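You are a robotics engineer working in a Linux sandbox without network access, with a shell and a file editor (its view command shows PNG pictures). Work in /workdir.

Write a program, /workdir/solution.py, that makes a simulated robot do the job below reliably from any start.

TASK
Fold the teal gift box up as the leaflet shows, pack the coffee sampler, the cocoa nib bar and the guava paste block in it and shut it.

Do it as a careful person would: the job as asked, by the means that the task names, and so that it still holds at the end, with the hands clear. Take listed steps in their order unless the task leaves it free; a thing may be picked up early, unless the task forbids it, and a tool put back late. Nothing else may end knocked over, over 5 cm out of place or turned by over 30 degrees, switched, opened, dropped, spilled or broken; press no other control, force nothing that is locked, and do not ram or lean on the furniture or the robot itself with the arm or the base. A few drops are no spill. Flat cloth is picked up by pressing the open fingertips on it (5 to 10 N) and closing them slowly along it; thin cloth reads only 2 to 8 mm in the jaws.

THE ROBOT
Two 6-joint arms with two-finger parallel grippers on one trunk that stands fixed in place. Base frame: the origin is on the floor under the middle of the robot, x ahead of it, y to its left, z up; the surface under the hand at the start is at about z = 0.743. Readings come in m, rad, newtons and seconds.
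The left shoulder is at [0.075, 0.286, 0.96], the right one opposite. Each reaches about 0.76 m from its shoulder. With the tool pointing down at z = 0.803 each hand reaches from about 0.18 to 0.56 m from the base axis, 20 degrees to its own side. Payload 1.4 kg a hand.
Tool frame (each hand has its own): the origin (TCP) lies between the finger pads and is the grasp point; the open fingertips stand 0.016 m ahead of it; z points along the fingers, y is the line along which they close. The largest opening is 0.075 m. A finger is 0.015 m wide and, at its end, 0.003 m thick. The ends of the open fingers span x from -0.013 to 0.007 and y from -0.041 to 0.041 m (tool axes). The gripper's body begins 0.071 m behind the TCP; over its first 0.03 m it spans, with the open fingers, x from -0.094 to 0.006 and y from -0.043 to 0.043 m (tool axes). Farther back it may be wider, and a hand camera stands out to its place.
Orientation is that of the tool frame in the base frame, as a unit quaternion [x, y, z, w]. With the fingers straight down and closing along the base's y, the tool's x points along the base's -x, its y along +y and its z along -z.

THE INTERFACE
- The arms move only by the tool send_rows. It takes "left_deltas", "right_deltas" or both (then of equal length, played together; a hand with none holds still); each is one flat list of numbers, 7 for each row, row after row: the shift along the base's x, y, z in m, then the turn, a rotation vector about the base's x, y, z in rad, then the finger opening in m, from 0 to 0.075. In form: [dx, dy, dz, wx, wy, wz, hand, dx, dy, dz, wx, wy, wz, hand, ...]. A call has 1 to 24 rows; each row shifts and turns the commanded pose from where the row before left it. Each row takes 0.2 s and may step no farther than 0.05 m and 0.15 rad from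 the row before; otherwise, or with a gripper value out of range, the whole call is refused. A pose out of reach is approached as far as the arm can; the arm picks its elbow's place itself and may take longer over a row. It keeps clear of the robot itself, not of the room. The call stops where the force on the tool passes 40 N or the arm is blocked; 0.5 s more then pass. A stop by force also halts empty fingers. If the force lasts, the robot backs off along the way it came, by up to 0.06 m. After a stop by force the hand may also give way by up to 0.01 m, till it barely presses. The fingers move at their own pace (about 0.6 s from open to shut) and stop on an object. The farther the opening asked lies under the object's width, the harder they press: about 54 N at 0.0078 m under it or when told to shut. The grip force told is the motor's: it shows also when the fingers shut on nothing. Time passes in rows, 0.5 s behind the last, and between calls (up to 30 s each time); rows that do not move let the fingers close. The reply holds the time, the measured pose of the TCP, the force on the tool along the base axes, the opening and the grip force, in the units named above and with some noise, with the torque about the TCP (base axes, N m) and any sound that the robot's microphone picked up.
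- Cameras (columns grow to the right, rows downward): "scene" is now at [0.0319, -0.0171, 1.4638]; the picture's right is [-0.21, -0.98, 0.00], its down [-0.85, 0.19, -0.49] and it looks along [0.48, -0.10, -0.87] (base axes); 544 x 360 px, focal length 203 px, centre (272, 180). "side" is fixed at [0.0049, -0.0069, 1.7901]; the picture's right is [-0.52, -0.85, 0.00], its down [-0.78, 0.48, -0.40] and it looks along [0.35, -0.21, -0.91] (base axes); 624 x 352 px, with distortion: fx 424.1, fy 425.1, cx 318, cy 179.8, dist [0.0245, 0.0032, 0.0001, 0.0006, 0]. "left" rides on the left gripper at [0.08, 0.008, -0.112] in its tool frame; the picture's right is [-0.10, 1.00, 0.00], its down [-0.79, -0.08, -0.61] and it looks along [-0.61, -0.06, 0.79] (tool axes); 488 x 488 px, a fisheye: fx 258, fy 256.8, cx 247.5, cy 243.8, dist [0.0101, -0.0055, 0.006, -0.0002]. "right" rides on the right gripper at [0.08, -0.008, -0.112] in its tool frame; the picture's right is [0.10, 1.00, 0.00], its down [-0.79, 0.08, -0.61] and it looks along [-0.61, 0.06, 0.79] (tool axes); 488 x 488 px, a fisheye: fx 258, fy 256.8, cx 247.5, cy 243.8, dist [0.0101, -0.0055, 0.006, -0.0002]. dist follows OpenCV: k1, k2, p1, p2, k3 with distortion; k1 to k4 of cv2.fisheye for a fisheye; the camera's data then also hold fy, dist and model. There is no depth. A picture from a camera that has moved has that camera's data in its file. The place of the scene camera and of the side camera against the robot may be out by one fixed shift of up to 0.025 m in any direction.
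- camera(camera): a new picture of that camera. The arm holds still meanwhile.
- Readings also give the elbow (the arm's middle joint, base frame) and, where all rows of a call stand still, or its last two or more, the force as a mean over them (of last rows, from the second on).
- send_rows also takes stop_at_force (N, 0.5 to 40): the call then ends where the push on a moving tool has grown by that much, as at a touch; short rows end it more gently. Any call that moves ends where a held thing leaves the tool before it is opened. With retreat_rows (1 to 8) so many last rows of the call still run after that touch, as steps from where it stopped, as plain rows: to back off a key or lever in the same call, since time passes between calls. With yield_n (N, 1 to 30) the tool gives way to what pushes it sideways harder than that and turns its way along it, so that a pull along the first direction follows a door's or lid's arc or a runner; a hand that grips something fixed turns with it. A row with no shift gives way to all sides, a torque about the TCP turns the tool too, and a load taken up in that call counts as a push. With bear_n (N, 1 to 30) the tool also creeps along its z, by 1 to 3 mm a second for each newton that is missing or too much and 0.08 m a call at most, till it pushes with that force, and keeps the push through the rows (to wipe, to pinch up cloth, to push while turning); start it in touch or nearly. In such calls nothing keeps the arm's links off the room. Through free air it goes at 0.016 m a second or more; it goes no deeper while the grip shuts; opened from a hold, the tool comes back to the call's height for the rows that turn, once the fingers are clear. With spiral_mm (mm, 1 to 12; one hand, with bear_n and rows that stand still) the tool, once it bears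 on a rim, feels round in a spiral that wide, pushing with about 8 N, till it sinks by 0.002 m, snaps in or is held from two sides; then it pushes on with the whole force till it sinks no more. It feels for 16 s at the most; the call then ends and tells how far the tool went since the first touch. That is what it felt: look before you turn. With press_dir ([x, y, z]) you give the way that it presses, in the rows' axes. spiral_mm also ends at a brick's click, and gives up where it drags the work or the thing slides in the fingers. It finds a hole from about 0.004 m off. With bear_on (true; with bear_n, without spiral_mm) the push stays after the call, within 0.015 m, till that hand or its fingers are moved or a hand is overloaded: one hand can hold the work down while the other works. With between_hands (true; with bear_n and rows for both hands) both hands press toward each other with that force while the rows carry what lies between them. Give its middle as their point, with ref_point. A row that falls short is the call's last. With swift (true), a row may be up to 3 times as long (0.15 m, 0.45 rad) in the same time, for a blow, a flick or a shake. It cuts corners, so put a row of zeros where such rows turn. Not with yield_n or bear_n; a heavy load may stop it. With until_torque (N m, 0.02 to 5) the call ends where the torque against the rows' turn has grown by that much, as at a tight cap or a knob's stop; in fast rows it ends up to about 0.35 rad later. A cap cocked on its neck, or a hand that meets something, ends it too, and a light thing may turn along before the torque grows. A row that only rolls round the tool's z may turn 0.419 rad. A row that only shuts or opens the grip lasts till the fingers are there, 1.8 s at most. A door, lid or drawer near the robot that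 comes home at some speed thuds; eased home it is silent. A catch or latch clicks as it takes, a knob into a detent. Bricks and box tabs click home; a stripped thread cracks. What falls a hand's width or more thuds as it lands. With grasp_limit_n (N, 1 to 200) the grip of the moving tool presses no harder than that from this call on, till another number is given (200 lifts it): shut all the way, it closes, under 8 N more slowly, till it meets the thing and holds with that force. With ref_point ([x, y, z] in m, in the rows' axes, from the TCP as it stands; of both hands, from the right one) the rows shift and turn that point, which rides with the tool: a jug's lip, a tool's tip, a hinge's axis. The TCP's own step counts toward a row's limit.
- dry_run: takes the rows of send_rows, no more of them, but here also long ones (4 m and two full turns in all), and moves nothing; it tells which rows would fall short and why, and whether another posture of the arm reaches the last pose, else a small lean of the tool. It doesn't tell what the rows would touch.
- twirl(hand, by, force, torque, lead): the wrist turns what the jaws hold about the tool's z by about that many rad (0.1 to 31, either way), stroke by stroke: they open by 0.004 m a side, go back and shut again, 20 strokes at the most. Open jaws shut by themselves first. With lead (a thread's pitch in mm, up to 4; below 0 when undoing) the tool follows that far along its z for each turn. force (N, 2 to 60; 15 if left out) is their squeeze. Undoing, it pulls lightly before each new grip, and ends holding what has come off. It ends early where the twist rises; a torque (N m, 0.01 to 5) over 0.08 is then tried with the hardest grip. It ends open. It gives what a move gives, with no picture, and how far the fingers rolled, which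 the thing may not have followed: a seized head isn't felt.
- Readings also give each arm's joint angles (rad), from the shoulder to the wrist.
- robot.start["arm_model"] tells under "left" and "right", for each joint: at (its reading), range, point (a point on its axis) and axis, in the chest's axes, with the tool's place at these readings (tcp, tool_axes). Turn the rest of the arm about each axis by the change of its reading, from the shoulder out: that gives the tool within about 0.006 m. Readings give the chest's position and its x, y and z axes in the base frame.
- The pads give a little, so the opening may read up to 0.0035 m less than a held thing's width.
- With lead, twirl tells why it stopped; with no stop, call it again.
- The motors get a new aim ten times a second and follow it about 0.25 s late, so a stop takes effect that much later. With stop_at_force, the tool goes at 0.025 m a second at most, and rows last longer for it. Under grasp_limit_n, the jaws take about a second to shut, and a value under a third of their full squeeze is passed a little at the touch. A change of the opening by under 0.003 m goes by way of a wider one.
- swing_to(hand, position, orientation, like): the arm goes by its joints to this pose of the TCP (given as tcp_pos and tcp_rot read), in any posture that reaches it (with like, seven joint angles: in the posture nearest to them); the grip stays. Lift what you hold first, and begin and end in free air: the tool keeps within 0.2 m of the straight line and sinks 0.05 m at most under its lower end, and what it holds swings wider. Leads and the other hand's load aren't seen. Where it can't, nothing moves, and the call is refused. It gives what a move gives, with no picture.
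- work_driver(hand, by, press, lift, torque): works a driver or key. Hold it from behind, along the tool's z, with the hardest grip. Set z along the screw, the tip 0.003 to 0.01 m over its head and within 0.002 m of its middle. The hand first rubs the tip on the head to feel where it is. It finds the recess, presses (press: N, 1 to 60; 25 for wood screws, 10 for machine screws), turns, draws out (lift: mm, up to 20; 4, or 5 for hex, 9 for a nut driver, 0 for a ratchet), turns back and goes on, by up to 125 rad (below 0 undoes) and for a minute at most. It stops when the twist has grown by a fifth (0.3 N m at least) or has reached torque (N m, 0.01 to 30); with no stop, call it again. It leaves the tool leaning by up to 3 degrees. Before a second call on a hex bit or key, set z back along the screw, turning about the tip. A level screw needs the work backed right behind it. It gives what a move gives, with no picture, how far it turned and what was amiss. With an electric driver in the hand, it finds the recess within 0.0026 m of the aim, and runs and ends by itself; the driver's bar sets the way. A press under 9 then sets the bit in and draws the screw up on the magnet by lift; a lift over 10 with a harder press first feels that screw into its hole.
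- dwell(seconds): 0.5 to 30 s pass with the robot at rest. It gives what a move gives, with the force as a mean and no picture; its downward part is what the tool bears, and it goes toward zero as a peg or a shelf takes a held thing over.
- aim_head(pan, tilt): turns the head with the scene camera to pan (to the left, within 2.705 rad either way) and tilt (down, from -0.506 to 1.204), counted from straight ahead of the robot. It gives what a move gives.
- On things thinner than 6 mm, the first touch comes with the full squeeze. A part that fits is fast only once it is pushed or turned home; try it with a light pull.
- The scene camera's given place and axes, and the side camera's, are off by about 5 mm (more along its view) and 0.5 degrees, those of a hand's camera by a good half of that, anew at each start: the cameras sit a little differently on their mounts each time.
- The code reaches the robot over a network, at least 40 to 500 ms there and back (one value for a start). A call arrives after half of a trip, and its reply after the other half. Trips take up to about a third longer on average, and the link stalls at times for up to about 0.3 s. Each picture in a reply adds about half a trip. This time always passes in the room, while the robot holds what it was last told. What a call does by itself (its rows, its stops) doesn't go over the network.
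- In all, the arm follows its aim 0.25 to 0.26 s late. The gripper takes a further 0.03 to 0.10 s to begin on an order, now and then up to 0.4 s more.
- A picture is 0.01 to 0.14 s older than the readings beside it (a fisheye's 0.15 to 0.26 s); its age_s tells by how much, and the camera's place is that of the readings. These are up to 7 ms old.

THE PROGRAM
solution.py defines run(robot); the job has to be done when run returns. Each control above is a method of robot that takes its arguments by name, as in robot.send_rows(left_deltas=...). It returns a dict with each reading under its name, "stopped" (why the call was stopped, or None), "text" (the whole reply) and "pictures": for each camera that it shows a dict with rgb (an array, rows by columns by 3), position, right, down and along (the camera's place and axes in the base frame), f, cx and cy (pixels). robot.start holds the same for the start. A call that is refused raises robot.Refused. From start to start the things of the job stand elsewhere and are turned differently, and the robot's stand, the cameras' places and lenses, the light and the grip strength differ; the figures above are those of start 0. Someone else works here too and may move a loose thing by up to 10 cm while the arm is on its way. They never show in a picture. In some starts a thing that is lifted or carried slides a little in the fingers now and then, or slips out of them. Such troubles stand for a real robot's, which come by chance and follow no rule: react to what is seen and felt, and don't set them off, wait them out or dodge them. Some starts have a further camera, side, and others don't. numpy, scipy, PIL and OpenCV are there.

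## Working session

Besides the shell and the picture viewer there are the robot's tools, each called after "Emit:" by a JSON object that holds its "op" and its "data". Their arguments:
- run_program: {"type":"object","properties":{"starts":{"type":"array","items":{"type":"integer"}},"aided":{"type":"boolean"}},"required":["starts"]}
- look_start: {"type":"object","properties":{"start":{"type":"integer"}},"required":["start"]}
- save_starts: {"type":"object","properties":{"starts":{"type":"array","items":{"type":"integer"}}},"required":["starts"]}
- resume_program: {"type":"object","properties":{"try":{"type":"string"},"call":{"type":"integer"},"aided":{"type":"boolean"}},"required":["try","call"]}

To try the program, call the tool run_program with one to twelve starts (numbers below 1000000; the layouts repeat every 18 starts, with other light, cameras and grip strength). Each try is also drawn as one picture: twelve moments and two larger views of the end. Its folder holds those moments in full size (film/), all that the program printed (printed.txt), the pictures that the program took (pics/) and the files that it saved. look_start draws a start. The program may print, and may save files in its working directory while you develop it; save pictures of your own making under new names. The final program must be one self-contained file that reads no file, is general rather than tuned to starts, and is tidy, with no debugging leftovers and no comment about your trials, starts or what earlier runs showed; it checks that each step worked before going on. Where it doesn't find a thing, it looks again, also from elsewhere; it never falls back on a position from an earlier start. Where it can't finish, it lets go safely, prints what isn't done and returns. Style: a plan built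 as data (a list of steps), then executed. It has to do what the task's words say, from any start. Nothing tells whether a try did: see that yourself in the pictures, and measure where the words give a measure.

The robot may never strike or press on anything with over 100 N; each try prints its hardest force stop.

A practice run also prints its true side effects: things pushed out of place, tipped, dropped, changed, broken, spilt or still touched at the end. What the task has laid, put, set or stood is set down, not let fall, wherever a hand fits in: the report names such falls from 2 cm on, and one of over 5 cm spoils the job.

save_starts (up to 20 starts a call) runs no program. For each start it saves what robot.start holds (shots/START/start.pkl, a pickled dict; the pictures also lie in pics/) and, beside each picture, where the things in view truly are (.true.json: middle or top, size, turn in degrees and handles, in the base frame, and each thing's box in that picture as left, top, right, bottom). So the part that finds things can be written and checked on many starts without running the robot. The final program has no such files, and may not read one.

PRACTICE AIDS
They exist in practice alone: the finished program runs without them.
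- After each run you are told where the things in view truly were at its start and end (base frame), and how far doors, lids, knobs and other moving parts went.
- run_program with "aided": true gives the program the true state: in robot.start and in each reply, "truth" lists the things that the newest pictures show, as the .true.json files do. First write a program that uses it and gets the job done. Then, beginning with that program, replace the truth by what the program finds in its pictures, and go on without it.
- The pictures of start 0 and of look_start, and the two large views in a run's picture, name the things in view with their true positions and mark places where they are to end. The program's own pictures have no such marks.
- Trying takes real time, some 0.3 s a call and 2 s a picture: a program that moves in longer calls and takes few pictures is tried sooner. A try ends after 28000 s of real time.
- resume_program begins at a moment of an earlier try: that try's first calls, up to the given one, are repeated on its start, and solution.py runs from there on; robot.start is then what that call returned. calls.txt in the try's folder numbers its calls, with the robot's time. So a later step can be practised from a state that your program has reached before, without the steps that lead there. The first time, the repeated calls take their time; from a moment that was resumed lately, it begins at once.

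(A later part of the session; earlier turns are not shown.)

```bash
cd /workdir/dev; for f in dbg.py mk.sh lg.sh v.py sim.sh e13.py e21.py e24.py s1.py s2.py s3.py s4.py; do echo "#### $f"; cat $f; done
```

```text
#### dbg.py


import pickle, base64, zlib, traceback
np.set_printoptions(precision=1, suppress=True, linewidth=220)
_LOG = []
def log(*a):
    if not _LOG: _LOG.append(open('log.txt', 'w'))
    _LOG[0].write(' '.join(str(x) for x in a) + '\n'); _LOG[0].flush()
class Spy:
    def __init__(s, robot, n0=0):
        s.rb = robot; s.start = robot.start; s.Refused = robot.Refused; s.last = dict(robot.start); s.n = n0; s.k = 0; s.tag = ''; s.job = None; s.rec = []
    def __getattr__(s, name):
        def call(**k):
            s.n += 1
            r = getattr(s.rb, name)(**k); s.last = {**s.last, **r}
            if name == 'camera':
                s.k += 1; c = k['camera']; d = dict(s.last); d['pictures'] = {c: r['pictures'][c]}
                if s.job: d['state'] = s.job.sight.state.copy(); d['spread'] = s.job.sight.spread.copy(); d['folds'] = dict(getattr(s.job.sight, 'folds', {}))
                pickle.dump(d, open(f'shot{s.k:03d}_{s.tag}_{c}.pkl', 'wb'))
            else:
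                note = [l[:110] for l in r['text'].split('\n') if l and not l.startswith(('time', 'left_', 'right_', 'chest', 'head', 'left joints', 'right joints', 'stops so far'))]
                if note: log(f"  !{s.n} t={s.last['time']:.0f}", *note)
            return r
        return call
def truth(j): return {t['name'].replace('teal gift box ', ''): t for t in j.robot.last.get('truth') or []}
def true_place(j):
    b = truth(j).get('teal gift box'); return b and np.array([b['centre'][0] * 1e3, b['centre'][1] * 1e3, b['yaw']])
def rep(j, tag='', hand=None, finger=0):
    T = truth(j); b = T.get('teal gift box'); sh = lambda n: ''.join(w[0] for w in n.split()).upper() if ' ' in n else n
    pos = f"{hand[0]}{j.tip(hand, finger).round().astype(int)} g{j.arms.opening(hand):.0f} F{(frame(j.sight.place)[1].T @ j.robot.last[hand + '_force']).round().astype(int)}" if hand else ''
    log(f"{j.robot.n} {tag}", pos, b and f"box{true_place(j).astype(int)}" + (f" tilt{b['tilt']} z{b['centre'][2]}" if b['tilt'] else ''), ' '.join(f"{sh(n)}={t['now']:.0f}" for n, t in sorted(T.items()) if 'now' in t and abs(t['now']) > 1.5))
def gauge(j): j.gauge = j.sight.place - true_place(j); log('gauge', j.gauge)
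def cheat(j):
    if true_place(j) is not None: j.sight.place[:] = true_place(j) + j.gauge
    for n, t in truth(j).items():
        k = n.replace(' wall top', ' top').replace(' wall', '').replace('lid wing', 'wing').replace(' flap', '')
        if k in j.sight.folds and 'now' in t: j.sight.folds[k] = t['now']
def look(j, tag):
    j.both(((150, -10, 170), dict(gap=75, lean=25, roll=80)), step=45)
    for h in HANDS: snap(j, h, tag); cheat(j)
    j.both(((300, -20, 170), dict(gap=75, roll=30)), step=45); snap(j, 'scene', tag); cheat(j); rep(j, 'look ' + tag)
def snap(j, cam, tag): j.robot.tag = tag; j.robot.camera(camera=cam); j.robot.tag = ''
def save(j, name):
    a = j.arms; d = {k: v for k, v in j.__dict__.items() if k not in ('robot', 'arms', 'sight')}
    e = {k: v for k, v in j.sight.__dict__.items() if k not in ('arms', 'place')}
    st = dict(n=j.robot.n, job=d, sight=e, sent=a.sent, joints=a.joints, slack=a.slack, way={h: tuple(w) for h, w in a.way.items()}, reply={k: v for k, v in j.robot.last.items() if k != 'pictures'})
    pickle.dump(st, open(f'state_{name}.pkl', 'wb')); log(f'== state {name} at call {j.robot.n} t={j.robot.last["time"]:.0f}')
STATE = None
def begin(robot):
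    spy = Spy(robot)
    st = STATE and pickle.loads(zlib.decompress(base64.b64decode(STATE)))
    if st: spy.start = {**st['reply'], **robot.start}; spy.last = dict(spy.start); spy.n = st['n']
    j = Job(spy); spy.job = j
    if st:
        j.__dict__.update(st['job']); j.sight.state[:] = st['sight'].pop('state'); j.sight.__dict__.update(st['sight']); a = j.arms
        a.sent, a.joints, a.slack, a.way = st['sent'], st['joints'], st['slack'], {h: Way(*w) for h, w in st['way'].items()}
    return j
def run(robot):
    j = begin(robot)
    try: main(j)
    except Exception as e:
        log('EXC', repr(e)[:150], [f'{f.name}:{f.lineno}' for f in traceback.extract_tb(e.__traceback__)][1:])
        for h in HANDS: rep(j, 'exc', h, -1); log('   other finger', j.tip(h, 1)); snap(j, h, 'exc')
        snap(j, 'scene', 'exc')
    log('end t=', j.robot.last['time'])
#### mk.sh
#!/bin/bash
# mk.sh exp.py [RUN STATE]
cd /workdir/dev; cat ../src/[a-e]_*.py dbg.py s1.py s2.py s3.py s4.py s5.py $1 > ../solution.py
[ -n "$2" ] && python3 -c "
import base64,zlib,glob,pickle
b=open(glob.glob('/workdir/runs/$2*/state_$3.pkl')[0],'rb').read(); print('call',pickle.loads(b)['n'])
open('../solution.py','a').write('\nSTATE=%r\n'%base64.b64encode(zlib.compress(b)))"
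python3 -m py_compile ../solution.py
#### lg.sh
#!/bin/bash
d=$(ls -d /workdir/runs/* | tail -1); sed -E 's/ [LR][BF]E=(8[789]|9[012])\b//g; s/ [LR]IW=(89|90)//g; s/ [LR]WT=(89|90|91)//g; s/ RLW=-10//; s/ [LR]OW=90//g; s/ [LR]IW=1[678]\b//g' $d/log.txt | cut -c1-${1:-200}
#### v.py
import sys,glob,pickle,cv2,numpy as np
def lastrun(): return sorted(glob.glob('/workdir/runs/*'),key=lambda p:int(p.split('/')[-1].split('_')[0]))[-1]
def mont(ims,cols,w=None):
    H=max(i.shape[0] for i in ims);W=max(i.shape[1] for i in ims)
    ims=[cv2.copyMakeBorder(i,0,H-i.shape[0],0,W-i.shape[1],0) for i in ims]
    while len(ims)%cols: ims.append(np.zeros_like(ims[0]))
    return np.vstack([np.hstack(ims[i:i+cols]) for i in range(0,len(ims),cols)])
if __name__=='__main__':
    d=lastrun() if sys.argv[1]=='-' else glob.glob('/workdir/runs/'+sys.argv[1]+'*')[0]
    fs=sorted(glob.glob(d+'/shot*.pkl')); cols=int(sys.argv[2]); sc=float(sys.argv[3])
    sel=sys.argv[4:]
    if sel:
        out=[]
        for a in sel:
            if a[0].isdigit():
                lo,hi=(a.split('-')+[a])[:2]; out+=[f for f in fs if int(lo)<=int(f.split('shot')[-1][:3])<=int(hi)]
            else: out+=[f for f in fs if a in f.split('/')[-1]]
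        fs=out
    ims=[]
    for f in fs:
        r=pickle.load(open(f,'rb')); n,c=list(r['pictures'].items())[0]; im=c['rgb']
        if n in('left','right'): im=im[:400]
        im=(255*(im/255.)**0.8).astype(np.uint8)
        k=sc*488/im.shape[1]
        im=cv2.resize(im,None,fx=k,fy=k,interpolation=cv2.INTER_CUBIC if k>1 else cv2.INTER_AREA)
        cv2.putText(im,f.split('/')[-1][4:-4],(3,14),0,0.5,(255,255,0),1); ims.append(im)
    cv2.imwrite('/workdir/pics/a.png',mont(ims,cols)[...,::-1])
#### sim.sh
#!/bin/bash
python3 rep.py | sed -E 's/ ?LIW=1[123] LWT=1[123]//; s/ ?[lr]F.:base=[0-9]+//g; s/ F\[[^]]*\]//' | grep -v '^ *$'
#### e13.py

def main(j):
    W=j.way; j.park(); j.find_blank(); log(j.sight.note,j.sight.place)
    j.calibrate([((130,-20,150),dict(lean=10)),((110,40,110),dict(lean=25,roll=70))],place=(340,0,-90)); log(j.sight.note,j.sight.place); gauge(j)
    h='right'; goal=np.array([350.,0,-90])
    j.go('left',W('left',260,0,150,gap=75,place=goal),step=45)
    j.go(h,W(h,0,0,40,gap=75)); j.go(h,W(h,0,0,3,gap=75),W(h,0,0,3,gap=75,push=(0,0,-8)),step=12); rep(j,'press',h)
    d=rot_z(-90).T@np.r_[(goal-j.sight.place)[:2],0]; d*=3/np.linalg.norm(d)
    j.go(h,W(h,0,0,3,gap=75,push=d+(0,0,-8)),W(h,0,0,3,gap=75,push=d+(0,0,-8),place=goal),step=12); rep(j,'drag',h)
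    p,R=j.arms.pose(h); j.go(h,Way(p,R,75,np.zeros(3)),Way(p+[0,0,60],R,75,np.zeros(3))); rep(j,'up',h)
    j.sight.box_moved(20,4); cheat(j)
    j.calibrate([((110,-40,130),dict(lean=5)),((170,0,50),dict(lean=-10)),((90,-90,60),dict(lean=20,roll=90)),((120,90,60),dict(lean=35,nod=15))]); log(j.sight.note,j.sight.place); gauge(j)
    j.go('left',W('left',260,0,150,gap=75),step=45)
    j.go(h,W(h,45,-54.5,25,roll=90,gap=75,finger=1)); save(j,'cal'); snap(j,h,'above')
    P=dict(roll=90,gap=75,finger=1,nod=2.3)
    j.go(h,W(h,45,-54.5,3,**P),W(h,45,-54.5,3,push=(0,0,-20),**P),step=8); rep(j,'land',h,1); log(j.tip(h,-1)); snap(j,h,'land')
    P.update(gap=71,grip=0)
    j.go(h,W(h,45,-54.5,3,push=(0,0,-20),**P),W(h,45,-54.5,3,push=(0,0,-20),**P),grasp_limit_n=12); j.arms.reply=j.robot.dwell(seconds=1); rep(j,'shut',h,1); log(j.robot.last['right_grip_force']); snap(j,h,'shut')
    for n in(-4,-10,-20,-30,-40):
        P.update(nod=n); j.go(h,W(h,45,-54.5,3,push=(0,0,-20),**P)); rep(j,f'nod{n}',h,1)
    snap(j,h,'top'); P.update(grip=75)
    j.go(h,W(h,45,-54.5,3,push=(0,0,-5),**P),W(h,45,-54.5,3,push=(0,0,-5),**P),W(h,45,-75,50,**P)); rep(j,'rest',h,1); snap(j,h,'rest')
#### e21.py
def away(j, hand): j.go(hand, j.way(hand, 260, -30, 170, gap=75), step=45)
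def sides(j):
    j.sight.folds = dict.fromkeys(list(PANELS)[1:], 0.0); cheat(j)
    for h in HANDS:
        away(j, OTHER[h]); pinch_up(j, h, 160, 0, 70, dict(lean=-42), finger=-1); cheat(j)
    away(j, 'right'); save(j, 'sides')
def fw(j): front_wall(j); j.sight.folds['front'] = 85; cheat(j); save(j, 'fw'); snap(j, 'scene', 'fw')
def bw(j): back_wall(j); j.sight.folds['back'] = 83; cheat(j); save(j, 'bw')
def ears2(j):
    for h in ('right', 'left'):
        ears(j, h); cheat(j); save(j, 'ears' + h[0]); snap(j, 'scene', 'ears')
def rolls(j):
    for h in ('right', 'left'):
        roll(j, h); cheat(j); save(j, 'roll' + h[0]); snap(j, 'scene', 'roll')
def main(j):
    sides(j); fw(j); bw(j); ears2(j); rolls(j)
#### e24.py
def away(j, hand): j.go(hand, j.way(hand, 260, -30, 170, gap=75), step=45)
def backp(j, rest, most):
    for k in range(4):
        a = j.sight.folds['back']
        if a > rest: break
        pinch(j, 'right', 118, 53.5, 'nod', 1, int(min(56, most - a)), 62, a, roll=90, finger=-1); cheat(j)
    leave(j, 'right')
def b1(j):
    away(j, 'left'); backp(j, 30, 78); look(j, 'b1'); save(j, 'b1')
    drag(j, np.array([370, 0, -90])); look(j, 'out'); save(j, 'out')
def f1(j):
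    for k in range(5):
        a = j.sight.folds['front']
        if a > 42: break
        pinch(j, 'left', 62, -54.5, 'nod', -1, 44, 64, a, roll=90, finger=1); cheat(j)
    leave(j, 'left'); look(j, 'f1'); save(j, 'f1')
def f2(j): front_wall(j); look(j, 'fw'); save(j, 'fw')
def b2(j): backp(j, 42, 78); look(j, 'b2'); save(j, 'b2')
def b3(j): back_wall(j); look(j, 'bw'); save(j, 'bw')
def ears2(j):
    for h in ('right', 'left'):
        ears(j, h); look(j, 'ears' + h[0]); save(j, 'ears' + h[0])
def rolls(j):
    for h in ('right', 'left'):
        roll(j, h); look(j, 'roll' + h[0]); save(j, 'roll' + h[0])
def main(j):
    j.sight.folds.update(front=85, back=80); ears2(j); rolls(j)
#### s1.py

def ear_pinch(job, end, left):
    """Raises a wall by its right ear, gripped by the edges. Returns the way out."""
    def pinch(Z, press=0, nod=-4, gap=75, grip=75):
        return job.way('right', 118, end * 53.5, Z, roll=90, nod=end * nod, finger=-end, gap=gap, grip=grip, push=(0, 0, -press), floor=-9)
    rise = next(n for n in range(50, 0, -2) if job.arms.reaches('right', pinch(3, 0, n, 62), 0.15)); log('rise', rise)
    job.arms.move({'right': [pinch(90), pinch(20)], 'left': [left]})
    job.go('right', pinch(9), step=10); job.arms.settle('right')
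    job.go('right', pinch(0), pinch(0), pinch(3, 22), step=10); rep(job, 'land', 'right', -end)
    job.go('right', *[pinch(3, 22, -4, 70, 0)] * 2, grasp_limit_n=15); rep(job, 'shut', 'right', -end)
    job.go('right', pinch(3, 20, 10, 66, 0), pinch(3, 11, 30, 62, 0), pinch(3, 8, rise, 62, 0)); rep(job, 'risen', 'right', -end)
    return rise, [pinch(4, 4, rise, 62), pinch(6, 0, rise), job.way('right', 135, end * 25, 40 + 30 * (end > 0), roll=90, nod=end * (rise - 15), finger=-end, gap=75), job.way('right', 230, 0, 130, roll=90, lean=20, gap=75)]

def front_wall(job, top=149):
    hand = 'left'; place = np.array([job.sight.place[0], 0, -90]); near = np.array([min(place[0], 330), 0, -90])
    def at(a, gap=0, r=35, out=0, press=0, place=None):
        return job.way(hand, 55 + max(r - 60, 0) * 0.3, -61.5 - r * cos(a) - out * sin(a), 1.5 + r * sin(a) - out * cos(a), lean=42, roll=90, nod=90 - a, grip=gap, push=(0, 0, -press), place=place)
    a0 = np.interp(place[0], [300, 330, 365], [80, 72, 63])
    rise, leave = ear_pinch(job, -1, at(90, 75, 110, 25)); out = np.clip(64 * sin(a0 - rise) - 16, 0, 20)
    job.go(hand, at(a0 + 5, 75, 80, out + 10), at(a0, 75, 35, out), step=20); job.arms.settle(hand); rep(job, 'in', hand)
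    job.go(hand, at(a0, 50, 35, out), at(a0, 25, 35, out * 0.6), at(a0, 0, 35), at(a0, 0, 35), grasp_limit_n=200); rep(job, 'grip', hand)
    job.go('right', *leave); rep(job, 'let go', hand)
    job.go(hand, at(90, r=46), at(90, r=46, place=near), step=15); job.sight.place[:] = near; job.arms.settle(hand); rep(job, '90', hand)
    job.go(hand, at(90, r=32), at(90, r=32), step=5); rep(job, 'down', hand); r = np.clip(job.tip(hand)[2] - 1, 30, 46); job.arms.trim[hand][:] = 0
    job.go(hand, *[at(a, r=r, press=(a - 90) / 30) for a in (105, 120, 135, top)]); rep(job, 'over', hand)
    job.arms.wait(10)
    job.go(hand, *[at(a, r=r) for a in (135, 120, 105, 88)]); rep(job, 'back', hand)
    job.go(hand, at(88, r=r + 7), at(88, r=r + 7, place=place), step=15); job.sight.place[:] = place; job.arms.settle(hand); job.go(hand, at(88, r=r)); rep(job, 'placed', hand)
    job.go(hand, *[at(88, 45, r)] * 3, at(88, 45, 110)); rep(job, 'rest', hand)

def back_wall(job, top=149):
    over = np.array([400, 0, -90]); start = 62
    def grip(hand, angle, gap=0, back=0, press=0, out=0, place=None, up=0):
        r = 43 + up + max(back - 50, 0) * 0.5
        return job.way(hand, 133 + back, 61.5 + r * cos(angle) + out * sin(angle), 1.5 + r * sin(angle) - out * cos(angle) + np.interp(angle, [70, 90], [0, 1]),
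                       lean=52, roll=90, nod=angle - 90, grip=gap, push=(0, 0, -press), place=place)
    job.go('left', job.way('left', 200, -20, 150, lean=40, roll=90, gap=75))
    rise, leave = ear_pinch(job, 1, grip('left', start + 10, 75, 110))
    job.go('left', grip('left', start, 75, 45), grip('left', start, 75), step=15); rep(job, 'in', 'left')
    job.go('left', *[grip('left', start)] * 2, grasp_limit_n=200); rep(job, 'grip', 'left')
    job.go('right', *leave); rep(job, 'let go', 'left')
    job.arms.move({'left': [grip('left', 88)], 'right': [grip('right', 88, 75, 110)]}); rep(job, '88', 'left')
    job.go('right', grip('right', 88, 75), step=15)
    job.go('right', *[grip('right', 88)] * 2, grasp_limit_n=200); rep(job, 'both', 'right'); save(job, 'both')
    job.go('left', *[grip('left', 88, 25)] * 3); job.go('left', *[grip('left', 88)] * 2); rep(job, 'regrip', 'left')
    job.arms.move({h: [grip(h, 88, up=3), grip(h, 88, up=3, place=over)] for h in HANDS}, step=15); job.sight.place[:] = over; rep(job, 'moved', 'right')
    job.arms.move({h: [grip(h, a, press=(a - 88) / 30) for a in (105, 120, 135, top)] for h in HANDS}); rep(job, 'over', 'right')
    job.arms.wait(10)
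    job.arms.move({h: [grip(h, b) for b in (130, 115, 100, 86)] for h in HANDS}); rep(job, 'back', 'right')
    job.arms.move({h: [grip(h, 86, 50)] * 3 + [grip(h, 86, 50, 70)] for h in HANDS}); rep(job, 'rest', 'right')
#### s2.py

def ramp(x, xs, **lists):
    return {key: np.interp(x, xs, ys) for key, ys in lists.items()}

def holder(job, hand, X, Y, force, lean=40, nod=0):
    def at(Z, press=0, floor=3):
        return job.way(hand, X + max(Z, 0) * 0.3, Y - max(Z, 0) * sin(nod), Z, lean=lean, roll=90, nod=nod, floor=floor, push=(0, 0, -press))
    return [at(110), at(20)], [at(-9, 0, -1), at(-9, 0, -1), at(0, force)], [at(0), at(30), at(110)]

EAR_TILTS = {1: dict(lean=[50, 50, 50, 49, 47, 40, 30, 30], nod=[8, 8, 15, 14, 20, 30, 30, 30], roll=[0, 10, 55, 78, 80, 80, 80, 80]),
             -1: dict(lean=[30, 33, 46, 48, 48, 48, 46, 40], nod=[32, 32, 22, 12, 3, 0, 0, -8], roll=[80, 80, 80, 80, 80, 75, 62, 60])}
def ear(job, hand, end, top=152):
    name = f"{hand} {'front' if end < 0 else 'back'} ear"
    def how(a): return ramp(a, [0, 25, 55, 80, 100, 115, 130, 145], **EAR_TILTS[end])
    def at(a, r=44, h=None, force=None, off=6):
        h = h or np.interp(a, [0, 75, 150], [17, 30, 13])
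        return job.behind(hand, name, (95 + r, end * (61.5 + h)), {name: a}, np.clip(a / 45, 0, 9) if force is None else force, off, **how(a))
    job.go(hand, job.way(hand, 220, end * 60, 100, **how(0)), at(-15, 85, 25, 0, 9), at(-18, h=20, force=0, off=9))
    for a in (30, 60, 90, 120, 136, top):
        job.go(hand, at(a - 15), at(a), step=10); rep(job, f'{end}:{a}', hand)
    job.arms.wait(10)
    job.go(hand, at(130, h=16), at(110, h=18), at(90, h=20, force=0), at(72, h=22, force=0), job.way(hand, 190, end * 15, 80, **how(72)), step=12); rep(job, 'rest', hand)

def both_ears(job, hand):
    def at(X, gap, Z=14, force=0):
        return job.way(hand, X, 0, Z, lean=42, roll=90, nod=4, gap=gap, push=(-force, 0, 0))
    job.go(hand, at(190, 60, 70), at(155, 60, 22))
    for X, gap in ((125, 56), (110, 40), (95, 32), (75, 40), (62, 56), (58, 75)):
        job.go(hand, at(X, gap, force=2), at(X, gap, force=2), step=10); rep(job, f'X{X}', hand)
    job.arms.settle(hand); job.arms.wait(10)
    job.go(hand, at(58, 40), at(58, 10), at(58, 10, 30), at(70, 10, 75), at(150, 10, 100), step=10); rep(job, 'rest2', hand)

def ears(job, hand):
    come, press, leave = holder(job, OTHER[hand], 45, 0, 12, lean=32, nod=10)
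    job.go(OTHER[hand], *come); job.go(OTHER[hand], *press, step=10)
    ear(job, hand, 1); ear(job, hand, -1)
    job.go(OTHER[hand], *leave)

def roll(job, hand, pause=None):
    come, press, leave = holder(job, OTHER[hand], 45, 0, 12, lean=32)
    T = range(8)
    def at(t, spot=212, force=None, off=4):
        outer, bend = np.interp(t, T, [0, 25, 55, 85, 90, 90, 90, 90]), np.interp(t, T, [0, 32, 50, 70, 100, 130, 155, 175])
        folds = {f'{hand} outer': outer, f'{hand} top': bend / 2, f'{hand} inner': bend / 2}
        how = ramp(t, T, nod=[12, 20, 25, 25, 25, 25, 25, 25], lean=[56, 50, 32, 12, 3, 0, 0, 0], gap=[0, 0, 0, 0, 62, 52, 34, 18], force=[0, 1, 1.5, 2, 2.5, 2, 1, 0])
        if force is not None: how['force'] = force
        return job.behind(hand, f'{hand} inner', (spot, -5), folds, off=off, finger=-1, floor=5, **how)
    job.arms.move({hand: [at(0, 255, off=-90), at(0, 250, off=-20)], OTHER[hand]: come}); job.go(OTHER[hand], *press, step=10)
    job.go(hand, at(0, 245, off=-3), at(0, off=-3), step=10); rep(job, 'under', hand, -1)
    for t in range(1, 8):
        job.go(hand, at(t - 0.5), at(t), step=10); rep(job, f'roll{t}', hand, -1)
        if pause: pause(t)
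    w = job.way(hand, 94.5, -5, 22, nod=25, grip=0)
    job.go(hand, w, w, w, grasp_limit_n=200); rep(job, 'click', hand, -1)
    job.go(hand, *[w._replace(grip=30)] * 3, job.way(hand, 94.5, -40, 100, nod=25, grip=30)); rep(job, 'rest', hand, -1)
    job.go(OTHER[hand], *leave)
#### s3.py

def drag(job, goal, press=10):
    """Both hands press on the flat blank and slide it to a new place."""
    start = job.sight.place.copy(); change = np.r_[goal[:2] - start[:2], wrap(goal[2] - start[2])]
    def spot(hand, t):
        return start[:2] + 1.15 * change[:2] * t + rot_z(change[2] * (t - 0.5))[:2, :2] @ [0, -SIDE[hand] * 100]
    def at(hand, t, Z, force=0, pull=0, floor=0):
        x, y = spot(hand, t); along = spot(hand, t + 0.01) - (x, y); along /= np.linalg.norm(along)
        way = job.way(hand, 0, 0, Z, nod=np.interp(x, [450, 600], [0, 30]), lean=8, place=(x, y, -90), floor=floor)
        return way._replace(push=np.r_[along * force * pull, -force])
    job.arms.move({h: [at(h, 0, 90), at(h, 0, 12)] for h in HANDS}, step=45)
    job.arms.move({h: [at(h, 0, -1, floor=-9), at(h, 0, 3, press)] for h in HANDS}, step=10)
    job.arms.move({h: [at(h, t, 3, press, 0.35) for t in np.linspace(0, 1, 5)] for h in HANDS}, step=12); job.arms.settle(*HANDS, within=4); rep(job, 'slid', 'right')
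    job.arms.move({h: [at(h, 1, 3, press)] for h in HANDS})
    for h in HANDS: job.arms.trim[h][:] = 0
    job.arms.move({h: [at(h, 1, 6), at(h, 1, 20), at(h, 1, 90)] for h in HANDS})
    job.sight.place[:] = start + change


def pinch(job, hand, X, Y, axis, sign, most, length, now, hold=9, meanwhile=None, low=-3.2, **how):
    span, press = 7 + length * cos(now), np.interp(now, [4, 18], [20, 12])
    def at(Z, press=0, tilt=low, gap=75, grip=None):
        return job.way(hand, X, Y, Z, gap=gap, grip=grip, push=(0, 0, -press), floor=-9, **{axis: sign * tilt}, **how)
    rise = next(n for n in range(most, 0, -2) if job.arms.reaches(hand, at(3, 0, n, span), 0.1))
    job.go(hand, at(90), at(25))
    job.go(hand, at(9), step=10); job.arms.settle(hand)
    job.go(hand, at(-1), at(-1), at(3, press), step=10); rep(job, 'land', hand, how['finger'])
    grip = span - 15
    job.go(hand, *[at(3, press, low, span, grip)] * 4, grasp_limit_n=15); gap = job.arms.opening(hand); rep(job, f'shut {grip:.0f}', hand, how['finger'])
    job.go(hand, at(3, press, 8, gap, grip), at(3, 10, rise, gap - 3, grip), step=10 if now > 8 else 30); rep(job, f'risen {rise}', hand, how['finger'])
    if now > 22 and sign < 0:
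        gap, grip = grip - 8, grip - 12; job.go(hand, *[at(3, 10, rise, gap, grip)] * 2); rep(job, 'more', hand, how['finger'])
    if meanwhile: meanwhile(now + rise - 8)
    else: job.arms.wait(hold)
    low = rise if meanwhile else max(rise - 0.4 * (now + rise) - 2, 0); out = at(3, 0, low); out = out._replace(p=out.p - out.R[:, 2] * 30 + [0, 0, 25])
    job.go(hand, at(3, 10, low, gap, grip), step=10)
    job.go(hand, at(3, 10, low, (gap + 75) / 2), *[at(3, 10, low)] * 2, at(4, 0, low), out, at(80, 0, low * 0.4)); rep(job, 'rest', hand, how['finger'])
    job.arms.trim[hand][:] = 0

def leave(job, hand):
    way = job.arms.way[hand]; job.go(hand, way._replace(p=way.p + [0, 0, 70]), job.way(hand, 260, -30, 170, gap=75), step=40)

def front_wall(job, top=149):
    hand = 'left'; near = np.array([332, 0, -90]); far = np.array([400, 0, -90])
    def at(a, gap=0, r=35, out=0, press=0, place=None):
        return job.way(hand, 55 + max(r - 60, 0) * 0.3, -61.5 - r * cos(a) - out * sin(a), 1.5 + r * sin(a) - out * cos(a), lean=42, roll=90, nod=90 - a, grip=gap, push=(0, 0, -press), place=place)
    a0 = min(job.sight.folds['front'] + 30, 88)
    job.go(hand, at(90, 75, 120, 25), at(a0, 75, 85, 12), at(a0, 75, 42, 12), step=20); job.arms.settle(hand); rep(job, 'in', hand)
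    job.go(hand, at(a0, 50, 42, 12), at(a0, 25, 40, 6), at(a0, 0, 36), at(a0, 0, 36), grasp_limit_n=200); rep(job, 'grip', hand)
    job.go(hand, at(90, r=46), at(90, r=46, place=near), step=15); job.sight.place[:] = near; job.arms.settle(hand); rep(job, '90', hand)
    job.go(hand, at(90, r=32), at(90, r=32), step=5); rep(job, 'down', hand); r = np.clip(job.tip(hand)[2] - 1, 30, 46); job.arms.trim[hand][:] = 0
    job.go(hand, *[at(a, r=r, press=(a - 90) / 8) for a in (105, 120, 135, top)]); rep(job, 'over', hand)
    job.arms.wait(10)
    job.go(hand, *[at(a, r=r) for a in (135, 120, 105, 88)]); rep(job, 'back', hand)
    job.go(hand, *[at(88, 45, r)] * 3, at(88, 45, 110)); rep(job, 'rest', hand)

def back_wall(job, top=148):
    over = np.array([410, 0, -90]); start = np.clip(job.sight.folds['back'] + 28, 62, 88)
    def grip(hand, angle, gap=0, back=0, press=0, out=0, place=None, up=0):
        r = 43 + up + max(back - 50, 0) * 0.5
        return job.way(hand, 133 + back, 61.5 + r * cos(angle) + out * sin(angle), 1.5 + r * sin(angle) - out * cos(angle) + np.interp(angle, [70, 90], [0, 1]),
                       lean=52, roll=90, nod=angle - 90, grip=gap, push=(0, 0, -press), place=place)
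    def both(*specs, **k): job.arms.move({h: [grip(h, *s) if type(s) is tuple else grip(h, **s) for s in specs] for h in HANDS}, **k)
    def take(angle):
        job.go('left', grip('left', angle, 75, 45), grip('left', angle, 75), step=15); rep(job, 'in', 'left')
        job.go('left', *[grip('left', angle)] * 2, grasp_limit_n=200); rep(job, 'grip', 'left')
    job.go('left', job.way('left', 220, -20, 150, lean=40, roll=90, gap=75), grip('left', 80, 75, 100))
    pinch(job, 'right', 118, 53.5, 'nod', 1, 52, 62, job.sight.folds['back'], meanwhile=take, roll=90, finger=-1); rep(job, 'let go', 'left')
    job.arms.move({'left': [grip('left', 88)], 'right': [job.way('right', 220, 20, 130, lean=30, roll=90, gap=75), grip('right', 88, 75, 100)]}); rep(job, '88', 'left')
    job.go('right', grip('right', 88, 75), step=15)
    job.go('right', *[grip('right', 88)] * 2, grasp_limit_n=200); rep(job, 'both', 'right')
    job.go('left', *[grip('left', 88, 25)] * 3, *[grip('left', 88)] * 4); rep(job, 'regrip', 'left')
    both(dict(angle=88, up=3), dict(angle=88, up=3, place=over), step=15); job.sight.place[:] = over; rep(job, 'moved', 'right')
    both(*[(a, 0, 0, (a - 88) / 30) for a in (105, 120, 135, top)]); rep(job, 'over', 'right')
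    job.arms.wait(10)
    both((130,), (115,), (100,), (86,)); rep(job, 'back', 'right')
    both(*[(86, 50)] * 3, (86, 50, 70)); rep(job, 'rest', 'right')
#### s4.py
def ear_grip(job, hand, end, grip=50, up=0, wall=90, press=0):
    inward, high = 40, 24
    Y, Z = 61.5 + high * cos(wall) - inward * sin(wall), 1.5 + high * sin(wall) + inward * cos(wall)
    nod = (40 if end > 0 else 22) - end * (90 - wall)
    return job.way(hand, 94, end * Y - up * sin(nod) * 0.6, Z + up, nod=nod, grip=grip, push=(0, 0, -press))
def square(job):
    ends = {'left': 1, 'right': -1}; walls = {'left': job.sight.folds['back'], 'right': job.sight.folds['front']}
    def both(*specs, **k): job.arms.move({h: [ear_grip(job, h, ends[h], **{'wall': walls[h], **s}) for s in specs] for h in HANDS}, **k)
    both(dict(up=90), dict(up=45)); job.arms.settle(*HANDS); both(dict(), step=15); job.arms.settle(*HANDS); rep(job, 'in', 'left'); rep(job, 'in', 'right')
    both(*[dict(grip=0)] * 4, grasp_limit_n=200); rep(job, 'grip', 'left'); rep(job, 'grip', 'right')
    both(dict(grip=0, wall=91, press=3), dict(grip=0, wall=92, press=6), step=8); rep(job, 'up', 'left'); rep(job, 'up', 'right')
    job.go('right', *[ear_grip(job, 'right', -1, 40)] * 3, ear_grip(job, 'right', -1, 40, 70)); rep(job, 'off', 'right')
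def roll(job, hand):
    T = range(8)
    def at(t, off=4, **own):
        outer, bend = np.interp(t, T, [0, 25, 55, 85, 90, 90, 90, 90]), np.interp(t, T, [0, 32, 42, 52, 62, 95, 125, 150])
        folds = {f'{hand} outer': outer, f'{hand} top': max(bend - 50, bend / 4), f'{hand} inner': min(50, bend * 0.75)}
        how = {**ramp(t, T, nod=[12, 20, 25, 25, 25, 25, 25, 25], lean=[56, 50, 32, 15, 12, 3, 0, 0], gap=[0, 0, 0, 0, 44, 48, 44, 34],
                      force=[0, 1, 1.5, 2, 2.5, 3, 3, 2], spot=[212, 212, 204, 194, 194, 200, 208, 216]), **own}
        return job.behind(hand, f'{hand} inner', (how.pop('spot'), -5), folds, off=off, finger=-1, floor=8, **how)
    job.go(hand, at(0, -90, spot=255), at(0, -20, spot=250))
    job.go(hand, at(0, -3, spot=245), at(0, -3), step=10); rep(job, 'under', hand, -1)
    for t in range(1, 8):
        job.go(hand, at(t - 0.5), at(t), step=8); rep(job, f'roll{t}', hand, -1)
    job.arms.wait(4); rep(job, 'waited', hand, -1); home(job, hand)
def home(job, hand):
    def at(Z, gap, f=0, grip=None, Y=22, nod=42): return job.way(hand, 100 + (gap - 10) / 6, Y, Z, nod=nod, gap=gap, grip=grip, finger=1, push=(0, 0, -f))
    job.go(hand, at(24, 32, Y=10, nod=35), at(24, 26), step=8); rep(job, 'deep', hand, 1)
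    job.go(hand, at(24, 18), *[at(24, 10, grip=0)] * 7, grasp_limit_n=9); rep(job, 'squeezed', hand, 1)
    for f in (0, 8, 15, 22):
        job.go(hand, at(16, 10, f, 0), at(16, 10, f, 0)); rep(job, f'palm{f}', hand, 1)
        if 'click' in job.arms.reply['text']: break
    job.go(hand, at(16, 10, 22, 0)); rep(job, 'more', hand, 1)
    job.go(hand, *[at(18, 10, 4, 0)] * 2, grasp_limit_n=30)
def let_go(job, hand):
    w = job.arms.way[hand]; w = w._replace(grip=32, push=np.zeros(3))
    job.go(hand, w, w, w, w._replace(p=w.p - w.R[:, 2] * 80)); rep(job, 'rest', hand, -1)
def ears(job, hand):
    come, press, leave = holder(job, OTHER[hand], 45, 0, 12, lean=32, nod=10)
    job.go(OTHER[hand], *come); job.go(OTHER[hand], *press, step=10)
    ear(job, hand, 1, 142); cheat(job); ear(job, hand, -1, 140); cheat(job)
    job.go(OTHER[hand], *leave)
```

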